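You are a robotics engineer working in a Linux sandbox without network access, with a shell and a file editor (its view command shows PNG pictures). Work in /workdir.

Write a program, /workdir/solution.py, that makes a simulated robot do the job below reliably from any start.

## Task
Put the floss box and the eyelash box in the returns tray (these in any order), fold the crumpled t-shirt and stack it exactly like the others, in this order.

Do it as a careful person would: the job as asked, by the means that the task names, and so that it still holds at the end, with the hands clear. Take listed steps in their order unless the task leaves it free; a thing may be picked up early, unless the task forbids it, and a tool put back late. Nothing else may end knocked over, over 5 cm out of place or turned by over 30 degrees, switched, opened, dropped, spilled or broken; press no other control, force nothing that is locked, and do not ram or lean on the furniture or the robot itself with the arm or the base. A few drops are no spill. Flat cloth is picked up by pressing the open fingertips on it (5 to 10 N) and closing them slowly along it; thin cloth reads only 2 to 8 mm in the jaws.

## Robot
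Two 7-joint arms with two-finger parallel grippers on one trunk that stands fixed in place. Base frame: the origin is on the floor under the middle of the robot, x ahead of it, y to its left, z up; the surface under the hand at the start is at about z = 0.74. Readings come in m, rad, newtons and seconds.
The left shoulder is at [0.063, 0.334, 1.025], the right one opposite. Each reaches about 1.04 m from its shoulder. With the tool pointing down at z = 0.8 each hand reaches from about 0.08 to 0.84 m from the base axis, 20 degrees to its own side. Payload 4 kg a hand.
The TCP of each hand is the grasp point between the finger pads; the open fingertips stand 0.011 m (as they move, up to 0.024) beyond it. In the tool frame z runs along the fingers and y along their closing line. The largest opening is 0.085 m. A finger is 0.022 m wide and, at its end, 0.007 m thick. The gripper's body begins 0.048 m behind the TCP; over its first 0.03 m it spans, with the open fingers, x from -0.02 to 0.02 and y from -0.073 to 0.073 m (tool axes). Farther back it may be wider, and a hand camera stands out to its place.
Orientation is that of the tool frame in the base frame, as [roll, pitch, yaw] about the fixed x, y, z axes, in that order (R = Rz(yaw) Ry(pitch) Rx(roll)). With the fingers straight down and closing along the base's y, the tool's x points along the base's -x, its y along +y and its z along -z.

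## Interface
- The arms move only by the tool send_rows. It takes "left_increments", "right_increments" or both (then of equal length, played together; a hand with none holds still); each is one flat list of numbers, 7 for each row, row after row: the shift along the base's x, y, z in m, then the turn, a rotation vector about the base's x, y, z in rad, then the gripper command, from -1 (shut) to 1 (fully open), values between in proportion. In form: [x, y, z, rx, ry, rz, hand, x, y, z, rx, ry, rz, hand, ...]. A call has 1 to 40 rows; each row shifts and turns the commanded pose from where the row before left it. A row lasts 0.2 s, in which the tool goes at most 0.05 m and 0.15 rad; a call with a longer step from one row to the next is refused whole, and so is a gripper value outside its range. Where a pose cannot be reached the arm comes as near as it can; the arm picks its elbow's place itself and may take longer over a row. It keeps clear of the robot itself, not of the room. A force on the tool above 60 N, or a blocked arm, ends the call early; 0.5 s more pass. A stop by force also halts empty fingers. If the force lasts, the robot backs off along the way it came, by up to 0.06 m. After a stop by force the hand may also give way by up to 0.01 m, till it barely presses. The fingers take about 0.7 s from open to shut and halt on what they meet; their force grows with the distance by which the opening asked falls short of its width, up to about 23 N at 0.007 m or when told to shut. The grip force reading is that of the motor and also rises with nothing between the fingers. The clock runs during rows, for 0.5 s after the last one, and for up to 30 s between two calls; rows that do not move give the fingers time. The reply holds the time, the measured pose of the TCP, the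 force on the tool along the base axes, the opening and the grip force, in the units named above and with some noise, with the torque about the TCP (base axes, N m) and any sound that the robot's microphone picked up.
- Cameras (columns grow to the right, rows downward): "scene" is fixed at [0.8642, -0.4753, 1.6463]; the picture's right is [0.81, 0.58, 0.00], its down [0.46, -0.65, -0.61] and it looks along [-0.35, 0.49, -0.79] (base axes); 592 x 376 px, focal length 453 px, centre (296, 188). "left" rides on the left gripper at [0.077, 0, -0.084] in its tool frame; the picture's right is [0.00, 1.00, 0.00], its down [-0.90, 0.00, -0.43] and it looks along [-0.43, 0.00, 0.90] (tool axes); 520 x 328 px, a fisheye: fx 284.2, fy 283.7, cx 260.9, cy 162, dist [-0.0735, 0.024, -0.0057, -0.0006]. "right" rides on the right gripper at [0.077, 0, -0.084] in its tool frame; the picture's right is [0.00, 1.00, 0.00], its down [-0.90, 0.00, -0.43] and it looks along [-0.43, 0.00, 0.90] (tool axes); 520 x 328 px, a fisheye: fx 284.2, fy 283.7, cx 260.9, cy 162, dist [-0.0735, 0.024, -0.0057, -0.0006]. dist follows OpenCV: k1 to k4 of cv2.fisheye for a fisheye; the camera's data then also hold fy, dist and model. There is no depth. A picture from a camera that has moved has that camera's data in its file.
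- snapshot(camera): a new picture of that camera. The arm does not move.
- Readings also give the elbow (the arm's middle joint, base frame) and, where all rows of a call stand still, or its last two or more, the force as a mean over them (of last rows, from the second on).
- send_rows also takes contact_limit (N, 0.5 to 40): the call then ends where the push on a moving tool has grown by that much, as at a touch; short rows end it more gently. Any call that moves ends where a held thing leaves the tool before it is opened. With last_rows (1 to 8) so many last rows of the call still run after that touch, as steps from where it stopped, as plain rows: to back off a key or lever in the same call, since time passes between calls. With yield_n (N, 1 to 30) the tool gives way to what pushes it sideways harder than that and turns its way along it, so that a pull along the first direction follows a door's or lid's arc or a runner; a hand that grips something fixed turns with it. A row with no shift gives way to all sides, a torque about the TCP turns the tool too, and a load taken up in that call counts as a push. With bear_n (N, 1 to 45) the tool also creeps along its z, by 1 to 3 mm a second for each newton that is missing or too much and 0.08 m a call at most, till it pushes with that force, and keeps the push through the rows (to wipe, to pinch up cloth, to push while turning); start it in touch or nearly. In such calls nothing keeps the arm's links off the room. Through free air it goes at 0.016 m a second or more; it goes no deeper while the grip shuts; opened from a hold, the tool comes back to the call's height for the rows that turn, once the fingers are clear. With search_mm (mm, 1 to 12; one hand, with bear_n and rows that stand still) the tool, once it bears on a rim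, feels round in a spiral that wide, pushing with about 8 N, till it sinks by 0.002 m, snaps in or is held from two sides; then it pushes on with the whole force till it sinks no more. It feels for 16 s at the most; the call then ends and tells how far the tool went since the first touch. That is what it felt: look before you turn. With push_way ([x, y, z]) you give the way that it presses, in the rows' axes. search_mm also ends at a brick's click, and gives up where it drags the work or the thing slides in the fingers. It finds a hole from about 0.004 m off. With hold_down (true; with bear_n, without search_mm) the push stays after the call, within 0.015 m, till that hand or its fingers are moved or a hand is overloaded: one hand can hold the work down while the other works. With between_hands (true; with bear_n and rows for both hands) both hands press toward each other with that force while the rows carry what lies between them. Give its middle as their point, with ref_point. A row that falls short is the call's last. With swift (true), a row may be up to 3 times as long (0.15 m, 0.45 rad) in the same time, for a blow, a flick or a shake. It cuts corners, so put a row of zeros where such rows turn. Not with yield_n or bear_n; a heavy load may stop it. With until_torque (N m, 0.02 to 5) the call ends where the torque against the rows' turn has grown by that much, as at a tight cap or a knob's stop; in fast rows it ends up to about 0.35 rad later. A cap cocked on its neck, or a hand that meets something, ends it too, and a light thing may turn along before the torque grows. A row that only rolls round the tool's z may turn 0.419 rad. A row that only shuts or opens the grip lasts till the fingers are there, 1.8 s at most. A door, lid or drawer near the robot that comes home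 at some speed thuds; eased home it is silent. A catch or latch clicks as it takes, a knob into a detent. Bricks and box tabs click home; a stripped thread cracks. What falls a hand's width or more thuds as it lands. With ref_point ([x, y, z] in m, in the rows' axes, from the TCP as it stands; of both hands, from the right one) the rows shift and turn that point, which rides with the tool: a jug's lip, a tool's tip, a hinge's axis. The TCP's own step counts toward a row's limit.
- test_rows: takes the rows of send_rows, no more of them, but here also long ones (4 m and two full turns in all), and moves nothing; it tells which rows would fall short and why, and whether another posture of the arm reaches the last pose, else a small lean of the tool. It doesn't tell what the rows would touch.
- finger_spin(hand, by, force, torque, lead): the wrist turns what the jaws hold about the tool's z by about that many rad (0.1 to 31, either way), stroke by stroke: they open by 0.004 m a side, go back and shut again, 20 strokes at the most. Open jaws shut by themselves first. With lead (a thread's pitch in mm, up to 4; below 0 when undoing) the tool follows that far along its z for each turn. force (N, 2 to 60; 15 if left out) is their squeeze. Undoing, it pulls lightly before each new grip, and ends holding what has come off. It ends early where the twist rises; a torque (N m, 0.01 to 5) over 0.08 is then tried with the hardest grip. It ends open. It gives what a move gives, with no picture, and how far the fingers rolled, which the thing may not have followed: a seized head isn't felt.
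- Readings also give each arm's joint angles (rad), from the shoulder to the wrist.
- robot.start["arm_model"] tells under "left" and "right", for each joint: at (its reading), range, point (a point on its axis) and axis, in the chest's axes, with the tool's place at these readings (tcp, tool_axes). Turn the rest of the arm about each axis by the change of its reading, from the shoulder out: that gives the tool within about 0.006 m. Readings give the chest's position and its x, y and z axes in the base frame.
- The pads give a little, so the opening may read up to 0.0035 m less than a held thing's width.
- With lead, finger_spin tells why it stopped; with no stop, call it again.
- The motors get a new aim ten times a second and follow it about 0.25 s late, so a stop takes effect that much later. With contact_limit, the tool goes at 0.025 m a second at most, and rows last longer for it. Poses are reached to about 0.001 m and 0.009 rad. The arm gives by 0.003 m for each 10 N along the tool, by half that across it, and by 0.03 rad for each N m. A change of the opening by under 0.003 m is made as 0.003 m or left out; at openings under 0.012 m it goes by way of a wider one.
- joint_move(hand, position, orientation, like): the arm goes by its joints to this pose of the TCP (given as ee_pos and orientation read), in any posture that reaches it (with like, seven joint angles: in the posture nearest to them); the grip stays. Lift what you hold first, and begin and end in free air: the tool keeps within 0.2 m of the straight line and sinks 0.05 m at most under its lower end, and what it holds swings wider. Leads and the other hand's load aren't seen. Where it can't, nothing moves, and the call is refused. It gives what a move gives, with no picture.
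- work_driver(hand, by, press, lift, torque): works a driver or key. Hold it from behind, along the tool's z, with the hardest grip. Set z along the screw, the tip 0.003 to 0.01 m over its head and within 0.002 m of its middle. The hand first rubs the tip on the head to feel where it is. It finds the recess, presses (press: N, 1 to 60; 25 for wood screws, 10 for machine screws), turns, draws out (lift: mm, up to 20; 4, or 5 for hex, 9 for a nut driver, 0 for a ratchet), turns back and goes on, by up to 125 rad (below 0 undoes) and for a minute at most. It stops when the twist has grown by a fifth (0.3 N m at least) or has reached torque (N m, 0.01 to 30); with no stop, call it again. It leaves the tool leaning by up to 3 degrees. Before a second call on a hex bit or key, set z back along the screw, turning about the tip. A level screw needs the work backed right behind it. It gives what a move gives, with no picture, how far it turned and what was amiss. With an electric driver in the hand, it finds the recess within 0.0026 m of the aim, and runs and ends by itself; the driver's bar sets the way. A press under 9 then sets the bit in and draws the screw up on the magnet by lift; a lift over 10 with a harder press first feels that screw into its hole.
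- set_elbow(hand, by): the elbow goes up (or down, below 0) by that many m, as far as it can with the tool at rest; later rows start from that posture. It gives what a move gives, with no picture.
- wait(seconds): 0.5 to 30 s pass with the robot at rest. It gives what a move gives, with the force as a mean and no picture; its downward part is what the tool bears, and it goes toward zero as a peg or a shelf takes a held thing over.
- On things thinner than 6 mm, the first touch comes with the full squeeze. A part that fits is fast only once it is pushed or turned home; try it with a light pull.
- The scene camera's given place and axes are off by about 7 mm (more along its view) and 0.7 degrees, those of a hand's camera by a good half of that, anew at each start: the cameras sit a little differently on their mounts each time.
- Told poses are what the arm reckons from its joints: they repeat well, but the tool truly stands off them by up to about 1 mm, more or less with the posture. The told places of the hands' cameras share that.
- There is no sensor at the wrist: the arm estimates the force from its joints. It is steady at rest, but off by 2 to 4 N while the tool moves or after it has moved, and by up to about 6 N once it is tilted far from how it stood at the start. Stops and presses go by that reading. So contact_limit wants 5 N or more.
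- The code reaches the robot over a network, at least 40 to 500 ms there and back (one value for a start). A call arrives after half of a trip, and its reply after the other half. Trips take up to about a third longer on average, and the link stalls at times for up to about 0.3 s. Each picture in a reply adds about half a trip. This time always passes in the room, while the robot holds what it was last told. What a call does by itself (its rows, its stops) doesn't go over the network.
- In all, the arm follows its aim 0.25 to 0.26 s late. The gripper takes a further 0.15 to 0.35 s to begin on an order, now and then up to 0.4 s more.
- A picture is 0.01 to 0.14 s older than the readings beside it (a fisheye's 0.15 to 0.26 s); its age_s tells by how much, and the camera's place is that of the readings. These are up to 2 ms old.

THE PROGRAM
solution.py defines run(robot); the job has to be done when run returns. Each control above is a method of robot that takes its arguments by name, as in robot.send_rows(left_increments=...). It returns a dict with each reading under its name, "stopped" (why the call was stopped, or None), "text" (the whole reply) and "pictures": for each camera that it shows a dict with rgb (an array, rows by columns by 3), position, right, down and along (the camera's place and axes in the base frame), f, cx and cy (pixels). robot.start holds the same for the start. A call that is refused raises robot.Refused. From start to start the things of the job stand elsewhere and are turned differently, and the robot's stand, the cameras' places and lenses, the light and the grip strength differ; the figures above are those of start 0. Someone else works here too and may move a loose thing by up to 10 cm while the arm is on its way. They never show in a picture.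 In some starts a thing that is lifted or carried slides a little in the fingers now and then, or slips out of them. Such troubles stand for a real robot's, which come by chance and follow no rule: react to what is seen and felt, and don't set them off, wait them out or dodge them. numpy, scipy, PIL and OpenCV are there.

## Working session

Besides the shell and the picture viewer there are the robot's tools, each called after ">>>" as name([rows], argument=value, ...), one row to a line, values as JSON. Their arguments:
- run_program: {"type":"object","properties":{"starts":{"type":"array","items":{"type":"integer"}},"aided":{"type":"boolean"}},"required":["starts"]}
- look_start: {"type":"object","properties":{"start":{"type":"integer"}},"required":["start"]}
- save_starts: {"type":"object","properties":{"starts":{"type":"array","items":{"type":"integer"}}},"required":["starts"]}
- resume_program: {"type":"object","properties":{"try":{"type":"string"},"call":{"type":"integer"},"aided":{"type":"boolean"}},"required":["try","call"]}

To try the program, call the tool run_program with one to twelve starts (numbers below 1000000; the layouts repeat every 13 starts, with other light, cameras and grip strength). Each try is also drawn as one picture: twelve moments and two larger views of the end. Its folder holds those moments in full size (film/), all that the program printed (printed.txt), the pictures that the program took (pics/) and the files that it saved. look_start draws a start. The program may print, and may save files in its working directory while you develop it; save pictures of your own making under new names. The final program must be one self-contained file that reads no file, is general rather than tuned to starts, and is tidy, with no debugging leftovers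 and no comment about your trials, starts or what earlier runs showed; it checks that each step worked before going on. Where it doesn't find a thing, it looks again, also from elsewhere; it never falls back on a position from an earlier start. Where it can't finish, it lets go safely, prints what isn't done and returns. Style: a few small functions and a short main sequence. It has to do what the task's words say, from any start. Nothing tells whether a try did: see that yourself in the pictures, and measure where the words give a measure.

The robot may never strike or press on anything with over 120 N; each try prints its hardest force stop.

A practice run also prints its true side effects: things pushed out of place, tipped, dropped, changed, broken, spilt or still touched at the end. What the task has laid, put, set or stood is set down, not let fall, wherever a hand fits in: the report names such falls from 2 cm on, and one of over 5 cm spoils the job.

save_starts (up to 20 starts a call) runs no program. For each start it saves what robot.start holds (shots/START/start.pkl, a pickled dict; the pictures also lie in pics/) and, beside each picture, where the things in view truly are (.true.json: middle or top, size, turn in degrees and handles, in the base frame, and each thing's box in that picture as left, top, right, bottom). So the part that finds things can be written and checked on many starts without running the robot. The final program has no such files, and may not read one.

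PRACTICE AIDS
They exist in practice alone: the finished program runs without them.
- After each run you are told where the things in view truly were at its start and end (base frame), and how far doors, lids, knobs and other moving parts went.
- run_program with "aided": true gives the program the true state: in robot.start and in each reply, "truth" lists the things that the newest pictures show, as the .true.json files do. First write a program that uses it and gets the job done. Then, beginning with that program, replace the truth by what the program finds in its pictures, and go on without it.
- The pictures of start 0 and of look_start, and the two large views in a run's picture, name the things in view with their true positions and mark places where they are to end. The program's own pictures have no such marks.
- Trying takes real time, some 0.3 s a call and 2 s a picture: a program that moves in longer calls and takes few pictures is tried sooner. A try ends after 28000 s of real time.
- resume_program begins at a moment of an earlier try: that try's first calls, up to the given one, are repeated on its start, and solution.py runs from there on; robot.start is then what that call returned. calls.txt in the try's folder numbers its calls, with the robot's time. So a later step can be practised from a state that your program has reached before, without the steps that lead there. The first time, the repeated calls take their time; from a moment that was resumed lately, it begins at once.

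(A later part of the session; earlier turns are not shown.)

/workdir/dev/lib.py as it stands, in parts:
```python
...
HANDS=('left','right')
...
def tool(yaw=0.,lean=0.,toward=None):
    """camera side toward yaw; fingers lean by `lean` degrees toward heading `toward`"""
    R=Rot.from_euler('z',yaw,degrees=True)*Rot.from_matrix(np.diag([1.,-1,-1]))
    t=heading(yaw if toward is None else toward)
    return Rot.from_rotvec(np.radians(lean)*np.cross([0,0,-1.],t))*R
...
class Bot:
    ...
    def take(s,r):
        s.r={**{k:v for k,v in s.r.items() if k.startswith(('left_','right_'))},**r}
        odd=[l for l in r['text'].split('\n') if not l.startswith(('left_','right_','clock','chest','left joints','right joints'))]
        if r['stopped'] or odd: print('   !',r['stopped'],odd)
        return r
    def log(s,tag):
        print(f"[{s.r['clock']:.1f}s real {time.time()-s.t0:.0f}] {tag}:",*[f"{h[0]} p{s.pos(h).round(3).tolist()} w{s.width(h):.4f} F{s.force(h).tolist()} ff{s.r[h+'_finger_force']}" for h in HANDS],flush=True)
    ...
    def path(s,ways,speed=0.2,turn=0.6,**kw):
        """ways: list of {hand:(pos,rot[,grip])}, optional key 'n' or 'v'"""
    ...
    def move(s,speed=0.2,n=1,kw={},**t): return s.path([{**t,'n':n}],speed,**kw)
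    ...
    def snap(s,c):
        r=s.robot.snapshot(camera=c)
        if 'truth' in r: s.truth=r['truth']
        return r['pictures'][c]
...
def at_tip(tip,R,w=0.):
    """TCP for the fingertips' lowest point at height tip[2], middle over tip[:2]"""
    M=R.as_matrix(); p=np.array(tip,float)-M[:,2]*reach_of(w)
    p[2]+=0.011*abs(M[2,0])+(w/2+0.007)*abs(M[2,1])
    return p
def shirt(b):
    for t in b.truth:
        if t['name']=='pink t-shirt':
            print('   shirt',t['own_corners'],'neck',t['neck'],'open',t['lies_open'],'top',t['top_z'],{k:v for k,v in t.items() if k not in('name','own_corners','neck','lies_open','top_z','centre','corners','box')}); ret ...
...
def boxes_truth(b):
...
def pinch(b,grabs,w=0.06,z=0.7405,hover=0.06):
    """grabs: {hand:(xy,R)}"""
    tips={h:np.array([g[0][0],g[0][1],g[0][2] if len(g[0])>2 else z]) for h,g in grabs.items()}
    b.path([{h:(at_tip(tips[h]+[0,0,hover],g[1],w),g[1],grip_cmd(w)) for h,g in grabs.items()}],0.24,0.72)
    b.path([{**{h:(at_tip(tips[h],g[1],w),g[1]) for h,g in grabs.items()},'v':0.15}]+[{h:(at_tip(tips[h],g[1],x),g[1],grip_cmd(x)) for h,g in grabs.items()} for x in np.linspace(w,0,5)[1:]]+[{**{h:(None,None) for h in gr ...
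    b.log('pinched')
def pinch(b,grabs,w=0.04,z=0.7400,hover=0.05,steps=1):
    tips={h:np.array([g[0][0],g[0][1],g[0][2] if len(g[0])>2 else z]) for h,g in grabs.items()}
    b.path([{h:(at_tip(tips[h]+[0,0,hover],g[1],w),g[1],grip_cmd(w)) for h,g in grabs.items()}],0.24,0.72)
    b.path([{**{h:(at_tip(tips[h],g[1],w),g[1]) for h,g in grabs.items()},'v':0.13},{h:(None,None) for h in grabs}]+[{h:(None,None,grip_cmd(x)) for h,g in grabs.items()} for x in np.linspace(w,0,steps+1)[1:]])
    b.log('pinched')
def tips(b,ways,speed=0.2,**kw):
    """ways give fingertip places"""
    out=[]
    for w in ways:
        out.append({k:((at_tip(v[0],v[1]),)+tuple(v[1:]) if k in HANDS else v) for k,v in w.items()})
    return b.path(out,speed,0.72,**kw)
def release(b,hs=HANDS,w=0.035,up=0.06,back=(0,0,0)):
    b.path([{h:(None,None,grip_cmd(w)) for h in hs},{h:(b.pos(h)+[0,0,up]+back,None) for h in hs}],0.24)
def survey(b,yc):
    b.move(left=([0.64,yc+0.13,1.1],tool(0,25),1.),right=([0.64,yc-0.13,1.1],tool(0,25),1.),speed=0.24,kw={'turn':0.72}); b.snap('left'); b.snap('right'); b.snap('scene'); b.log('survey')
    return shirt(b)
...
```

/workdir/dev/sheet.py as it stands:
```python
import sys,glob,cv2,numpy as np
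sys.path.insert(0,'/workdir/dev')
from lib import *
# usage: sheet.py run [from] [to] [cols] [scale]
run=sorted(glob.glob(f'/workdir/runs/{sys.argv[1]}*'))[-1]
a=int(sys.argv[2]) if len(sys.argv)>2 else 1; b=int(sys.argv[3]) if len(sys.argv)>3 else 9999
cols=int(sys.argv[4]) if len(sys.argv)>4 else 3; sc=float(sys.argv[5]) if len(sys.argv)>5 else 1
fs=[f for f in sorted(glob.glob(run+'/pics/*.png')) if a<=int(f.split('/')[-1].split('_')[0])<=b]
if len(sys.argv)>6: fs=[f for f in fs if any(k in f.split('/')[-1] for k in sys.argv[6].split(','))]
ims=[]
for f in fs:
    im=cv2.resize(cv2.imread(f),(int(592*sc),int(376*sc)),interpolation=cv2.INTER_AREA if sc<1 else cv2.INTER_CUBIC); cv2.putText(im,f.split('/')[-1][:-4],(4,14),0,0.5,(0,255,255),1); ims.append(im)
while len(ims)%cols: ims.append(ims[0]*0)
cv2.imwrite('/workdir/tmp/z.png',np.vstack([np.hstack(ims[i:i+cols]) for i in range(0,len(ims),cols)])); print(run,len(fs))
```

View /workdir/tmp/a.png

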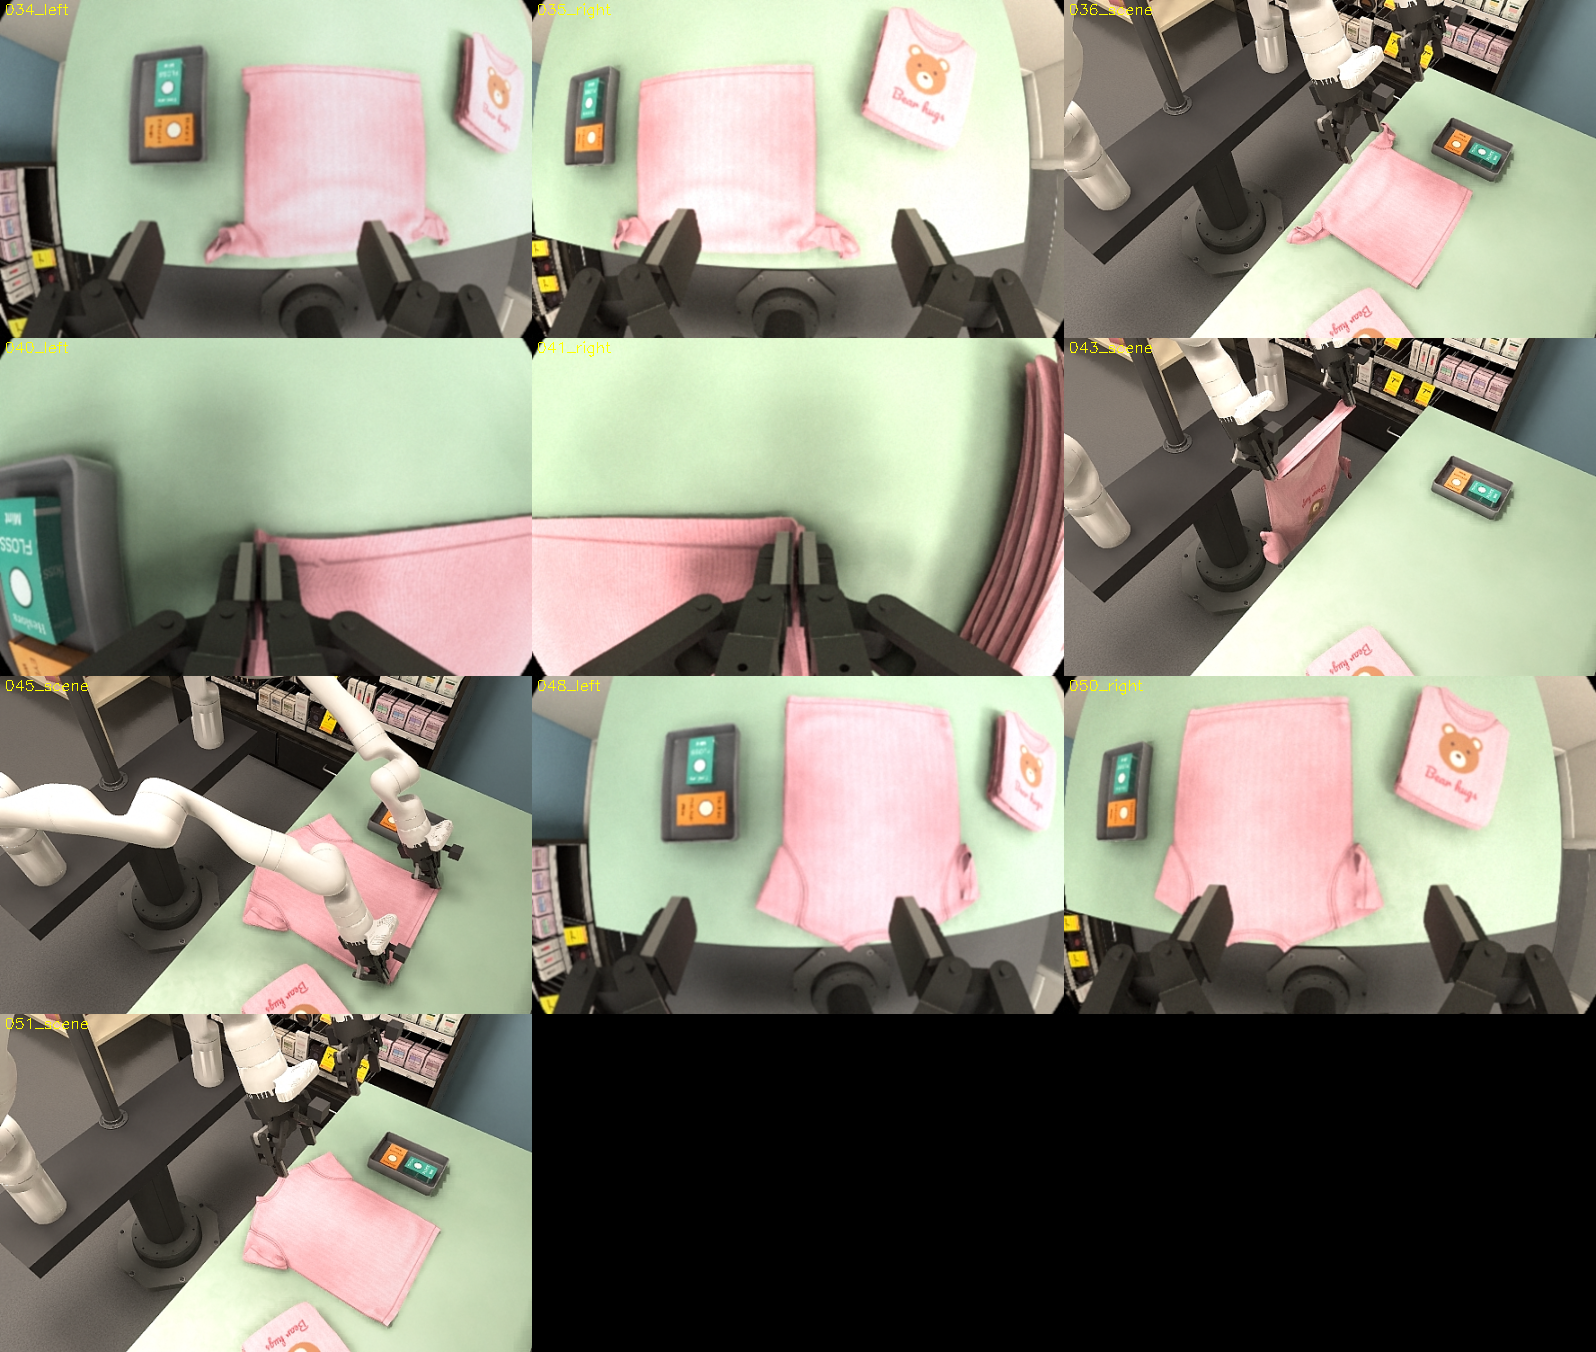

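View /workdir/tmp/b.png

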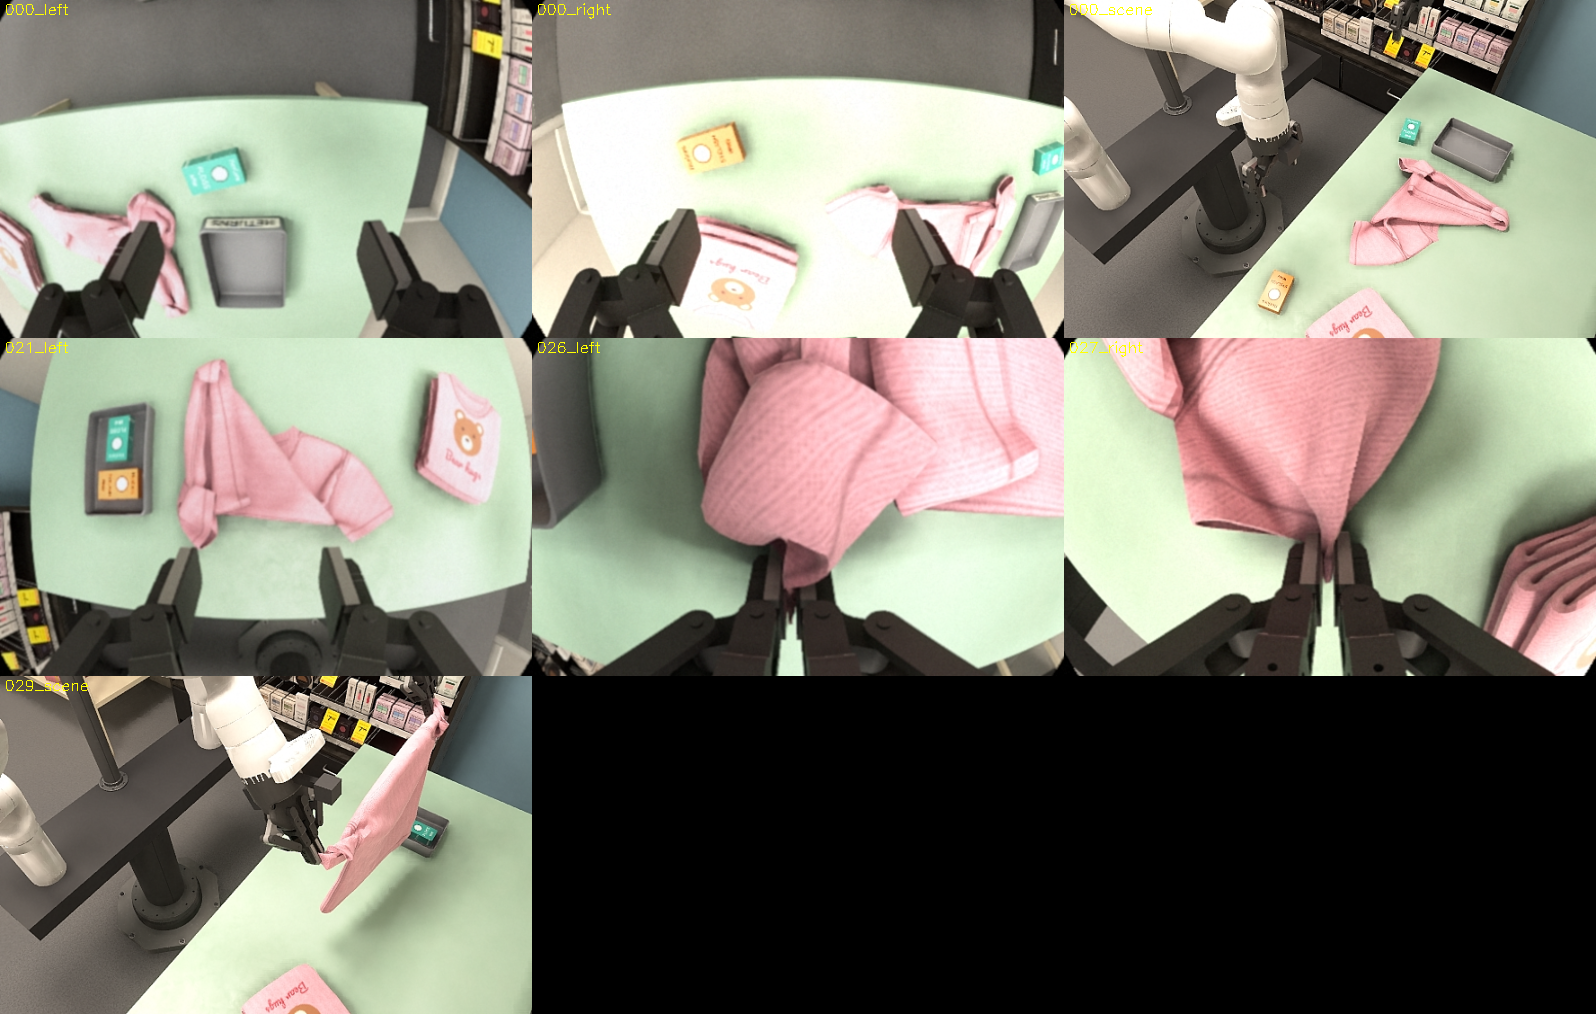

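View /workdir/tmp/c.png

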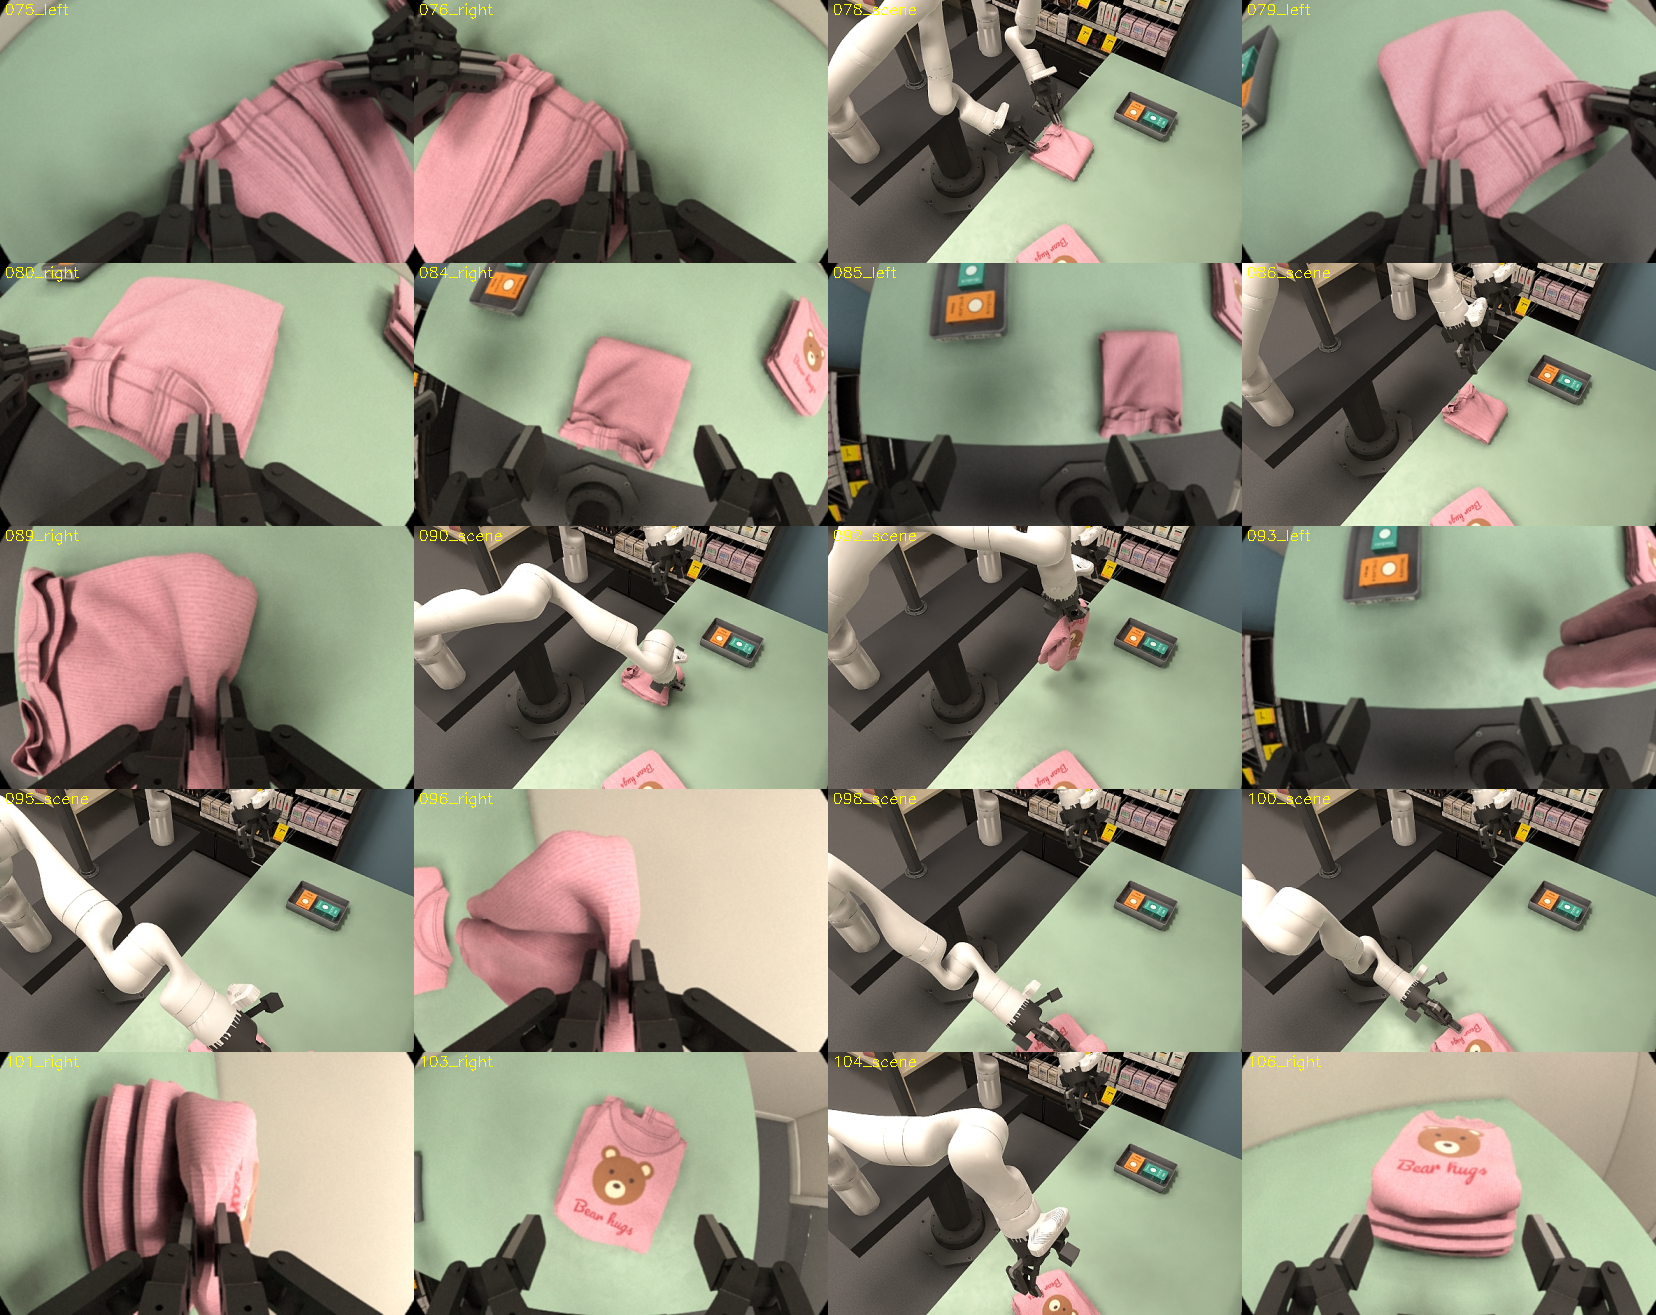

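```bash
cd /workdir; cat runs/009_start0/printed.txt | cut -c1-330 | tail -12; python3 - <<'E'
import cv2,numpy as np
def crop(f,x0,y0,x1,y1,s):
    im=cv2.imread(f)[y0:y1,x0:x1]; return cv2.resize(im,(520,520*(y1-y0)//(x1-x0)),interpolation=cv2.INTER_CUBIC)
r='runs/007_start0/pics/'
a=[crop(r+'036_scene.png',230,110,430,310,3),crop(r+'043_scene.png',180,60,380,260,3),crop(r+'051_scene.png',230,130,430,330,3)]
b=[crop(r+'048_left.png',220,140,360,280,3),crop(r+'050_right.png',200,140,340,280,3),crop('runs/006_start0/pics/029_scene.png',280,0,560,280,3)]
cv2.imwrite('tmp/z.png',np.vstack([np.hstack(a),np.hstack(b)]))
E
python3 dev/sheet.py 010 0 999 3 0.9 >/dev/null; cp tmp/z.png tmp/b.png; python3 - <<'E'
import cv2,numpy as np
def crop(f,x0,y0,x1,y1,s):
    im=cv2.imread(f)[y0:y1,x0:x1]; return cv2.resize(im,(520,520*(y1-y0)//(x1-x0)),interpolation=cv2.INTER_CUBIC)
r='/workdir/runs/007_start0/pics/'
a=[crop(r+'036_scene.png',230,110,430,310,3),crop(r+'043_scene.png',180,60,380,260,3),crop(r+'051_scene.png',230,130,430,330,3)]
b=[crop(r+'048_left.png',220,140,360,280,3),crop(r+'050_right.png',200,140,340,280,3),crop('/workdir/runs/006_start0/pics/029_scene.png',280,0,560,280,3)]
cv2.imwrite('/workdir/tmp/z.png',np.vstack([np.hstack(a),np.hstack(b)]))
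E
```

```text
[[0.68, 0.136, 0.753], [0.516, 0.147, 0.768], [0.511, -0.013, 0.766], [0.694, -0.016, 0.753]]
[158.5s real 155] pinched: l p[0.55, 0.249, 0.999] w0.0853 F[2.1, -0.1, -0.6] ff0.0 r p[0.673, 0.061, 0.775] w0.0108 F[-3.3, 0.7, 16.7] ff21.2
[162.1s real 202] hang: l p[0.55, 0.249, 0.999] w0.0853 F[2.3, 0.3, -0.7] ff0.1 r p[0.598, 0.053, 1.052] w0.0096 F[1.1, 0.7, -1.6] ff18.5
   shirt [[0.593, 0.099, 0.835], [0.566, 0.046, 0.833], [0.595, 0.086, 0.939], [0.601, 0.075, 0.933]] neck [0.611, 0.06, 0.853] open 0.09 top 1.058 {}
[166.1s real 246] above: l p[0.55, 0.249, 0.999] w0.0853 F[2.2, 0.6, -1.0] ff0.1 r p[0.923, -0.321, 1.091] w0.0088 F[0.4, 5.0, 0.0] ff16.8
   q [0.649, 0.239, 0.532, 1.874, -0.093, 0.627, -0.091] [-0.021, 0.761, -0.009, 1.112, -0.342, 0.199, 1.74]
   shirt [[0.985, -0.306, 0.879], [0.945, -0.316, 0.876], [0.976, -0.303, 0.989], [0.98, -0.314, 0.985]] neck [0.991, -0.339, 0.918] open 0.09 top 1.097 {}
[171.7s real 313] laid: l p[0.55, 0.249, 0.999] w0.0853 F[2.0, 0.8, -0.7] ff0.1 r p[0.721, -0.244, 0.824] w0.0088 F[-1.7, 4.9, -1.5] ff16.7
   q [0.649, 0.239, 0.532, 1.874, -0.093, 0.628, -0.091] [-0.073, 1.169, -0.377, 2.047, -0.131, -1.407, 1.817]
   shirt [[0.944, -0.272, 0.81], [0.925, -0.326, 0.814], [0.84, -0.248, 0.826], [0.845, -0.262, 0.823]] neck [0.903, -0.313, 0.82] open 0.23 top 0.85 {}
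   shirt [[0.923, -0.265, 0.81], [0.903, -0.32, 0.814], [0.819, -0.241, 0.825], [0.824, -0.255, 0.823]] neck [0.881, -0.306, 0.82] open 0.23 top 0.844 {}
{'name': 'pink t-shirt', 'centre': [0.789, -0.262, 0.82], 'corners': [[0.733, -0.168, 0.81], [0.679, -0.304, 0.829], [0.885, -0.355, 0.804], [0.927, -0.244, 0.812]], 'top_z': 0.844, 'own_corners': [[0.923, -0.265, 0.81], [0.903, -0.32, 0.814], [0.819, -0.241, 0.825], [0.824, -0.255, 0.823]], 'lies_open': 0.23, 'neck': [0.881, -0
```

View /workdir/tmp/z.png

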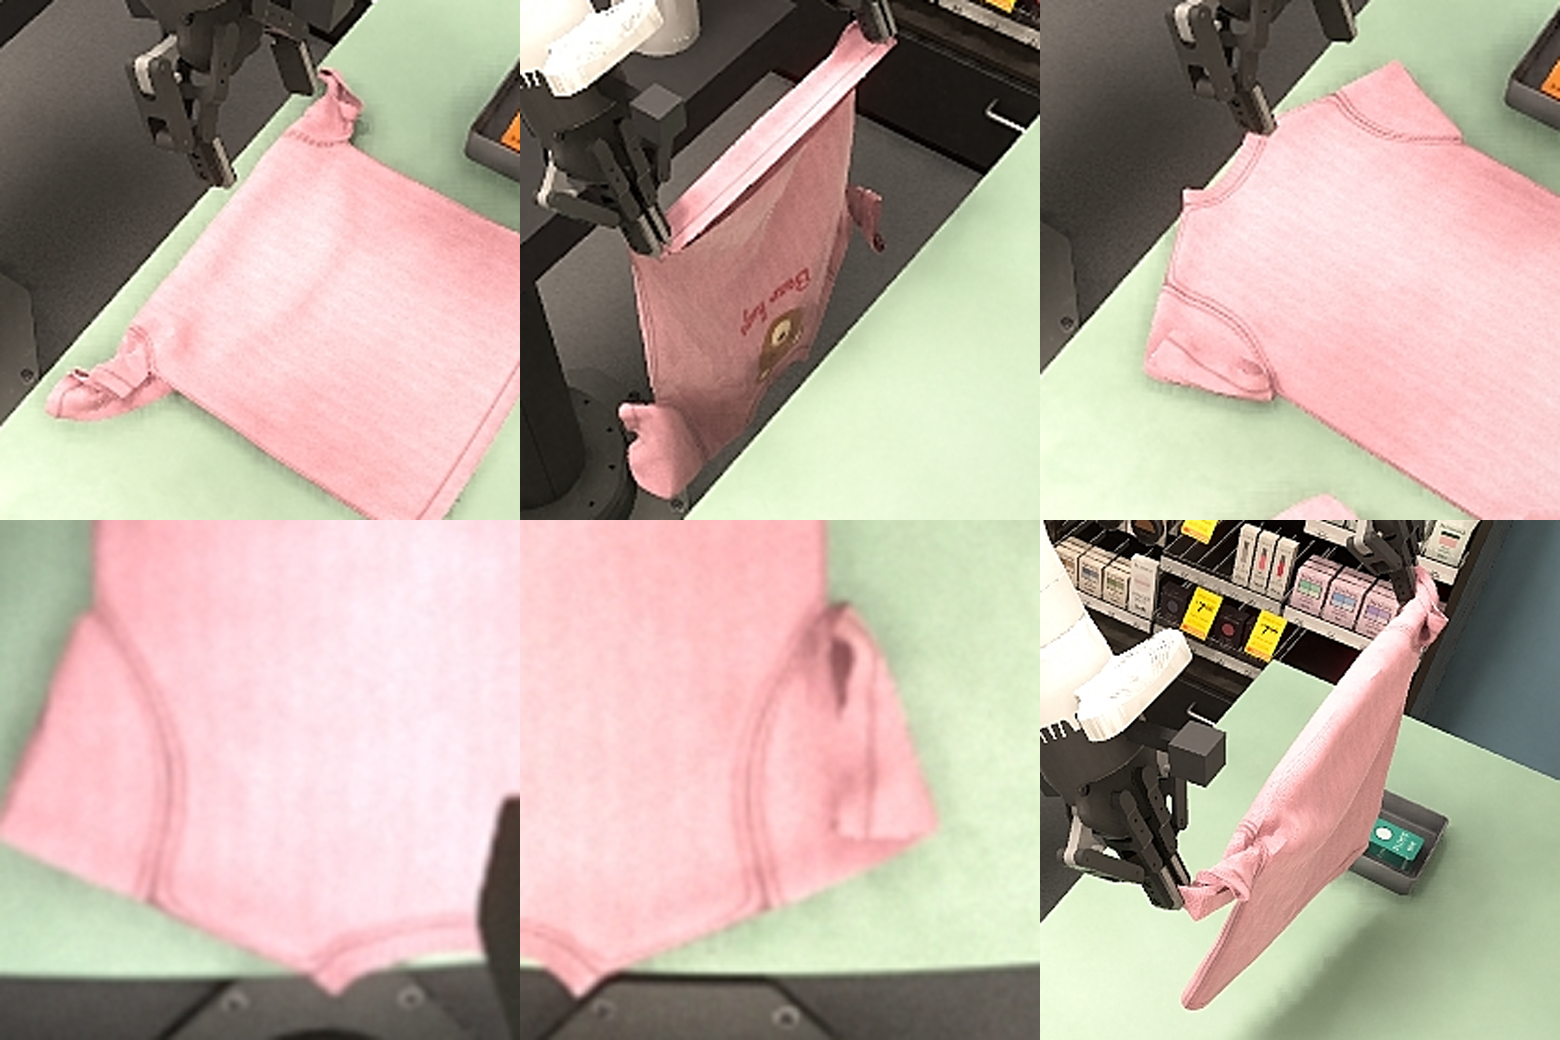

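```bash
cd /workdir; python3 - <<'E'
import re
s=open('dev/lib.py').read()
s=s.replace("""        if r['stopped'] or odd: print('   !',r['stopped'],odd)
""","""        if r['stopped'] or odd: print('   !',r['stopped'],odd)
        if 'out of reach' in r['text']: raise RuntimeError('short')
""")
s+='''
def start_no():
    import os,re
    return int(re.search(r'start(\\d+)',os.getcwd()).group(1))
def pass1(b):
    b.move(left=([0.66,0.1,1.1],tool(0,25)),right=([0.6,-0.33,1.05],tool(0,25)),speed=0.24); b.snap('left')
    oc=np.array(shirt(b)['own_corners']); d=oc[0]-oc[2]; a=np.degrees(np.arctan2(d[1],d[0]))-55.6
    Q=Rot.from_euler('z',a,degrees=True); M=lambda p:(Q.apply(np.r_[p,0]-[0.688,-0.119,0])+oc[2])[:2]
    s2=M([0.638,0.205]); s1=M([0.682,-0.108])
    pinch(b,{'left':(s2,tool(a,0)),'right':(s1,tool(a+55,0))},w=0.06)
    yc=oc[2][1]+0.189
    b.path([{'left':([0.66,yc+0.17,0.95],tool(0,0)),'right':([0.66,yc-0.17,0.95],tool(30,0))},
            {'left':([0.72,yc+0.22,1.17],tool(0,35)),'right':([0.72,yc-0.22,1.17],tool(0,35))}],0.2); b.log('up')
    return yc
'''
open('dev/lib.py','w').write(s)
E
cat > solution.py <<'E'
import sys; sys.path.insert(0,'/workdir/dev')
from lib import *
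def run(robot):
    V=start_no()//13-2
    b=Bot(robot); boxes_truth(b); yc=pass1(b)
    two=lambda x,z,hw,lean:{'left':([x,yc+hw,z],tool(0,lean)),'right':([x,yc-hw,z],tool(0,lean))}
    def hem(w=0.035):
        oc=np.array(survey(b,yc)['own_corners']); A,B=sorted(oc[:2],key=lambda p:-p[1])
        pinch(b,{'left':(A[:2]+[-0.012,-0.01],tool(0,25)),'right':(B[:2]+[-0.012,0.01],tool(0,25))},w=w,z=0.7395)
        return A,B
    def lay():
        tips(b,[two(0.80,1.04,0.22,35),two(0.78,1.0,0.22,35),two(0.53,0.765,0.22,10),two(0.52,0.748,0.22,10)]); b.log('laid'); release(b)
    def pull(x,lean):
        A,B=hem(); hw=0.149
        tips(b,[two(A[0]+0.02,0.755,hw,25),two(x,0.755,hw,lean),two(x+0.005,0.745,hw,lean)],0.15); b.log('drawn'); release(b,w=0.03,back=(-0.03,0,0)); survey(b,yc)
    hw=0.147
    print('variant',V)
    if V==0:   # edge drop
        tips(b,[two(0.77,1.04,0.225,35),two(0.74,1.0,0.225,30),two(0.60,0.90,0.225,10),two(0.43,0.87,0.225,0),two(0.42,0.775,0.23,0)]); b.log('beyond'); b.snap('scene'); shirt(b)
        tips(b,[two(0.44,0.755,0.235,0),two(0.52,0.748,0.24,5)],0.15); b.log('laid'); b.snap('scene'); release(b)
        pull(0.91,38)
    if V==1:   # flap trails on the table
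        tips(b,[two(0.77,1.04,0.225,35),two(0.74,1.0,0.225,30),two(0.60,0.90,0.225,10),two(0.47,0.86,0.225,0),two(0.47,0.82,0.23,0)]); b.log('beyond'); b.snap('scene'); shirt(b)
        tips(b,[two(0.53,0.78,0.235,0),two(0.58,0.75,0.24,5)],0.15); b.log('laid'); b.snap('scene'); release(b)
        pull(0.91,38)
    if V==2:   # long drag
        lay(); pull(0.99,68)
    if V in (3,4):
        lay(); hem()
        tips(b,[two(0.66,1.0,hw,25),two(0.52,1.17,hw,25),two(0.44,1.17,hw,25),two(0.44,1.1,hw,25)],0.24); b.log('hang'); b.snap('scene')
        if V==3:
            rows=[]
            for k in range(3): rows+=[0,0,0.12,0,0,0,-1, 0,0,-0.12,0,0,0,-1]
            rows+=[0,0,0,0,0,0,-1]*3
            b.take(robot.send_rows(left_increments=rows,right_increments=rows,swift=True)); b.snap('scene'); shirt(b)
            tips(b,[two(0.44,0.98,hw,25),two(0.66,0.80,hw,25),two(0.90,0.77,hw,35),two(0.91,0.745,hw,35)],0.2)
        else:
            b.path([{h:(at_tip(w[h][0],w[h][1]),w[h][1]) for h in HANDS} for w in [two(0.44,1.2,hw,25),two(0.70,1.06,hw,35),two(0.88,0.85,hw,38)]],0.7,2.0,swift=True); b.snap('scene')
            tips(b,[two(0.91,0.745,hw,38)],0.2)
        b.log('drawn'); release(b,w=0.03); survey(b,yc)
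    if V==5:   # side hang
        lay(); oc=np.array(survey(b,yc)['own_corners']); A=max(oc[:2],key=lambda p:p[1]); S=max(oc[2:],key=lambda p:p[1])
        b.move(left=([0.8,yc+0.2,0.95],tool(0,25)),right=([0.55,yc,0.95],tool(30,20)),speed=0.24)
        pinch(b,{'left':(A[:2]+[-0.012,-0.01],tool(0,25)),'right':(S[:2]+[0.004,-0.008],tool(40,25))},w=0.04,z=0.7395)
        W=lambda yh,zh,ys,zs,lh,th:{'left':([0.89,yc+yh,zh],tool(th,lh)),'right':([0.565,yc+ys,zs],tool(30,25))}
        tips(b,[W(0.05,0.92,0.1,0.98,40,-10),W(-0.1,1.16,-0.1,1.26,62,-25),W(-0.17,1.16,-0.17,1.26,64,-28)],0.2); b.log('hang'); b.snap('scene'); shirt(b)
        tips(b,[W(-0.17,1.09,-0.17,1.19,62,-28),W(0.145,0.765,0.16,0.85,38,0),W(0.15,0.745,0.245,0.745,36,0)],0.2); b.log('laid'); release(b,w=0.03); b.move(right=([0.55,yc-0.1,1.0],tool(0,25))); survey(b,yc)
E
```

```text
(no output)
```

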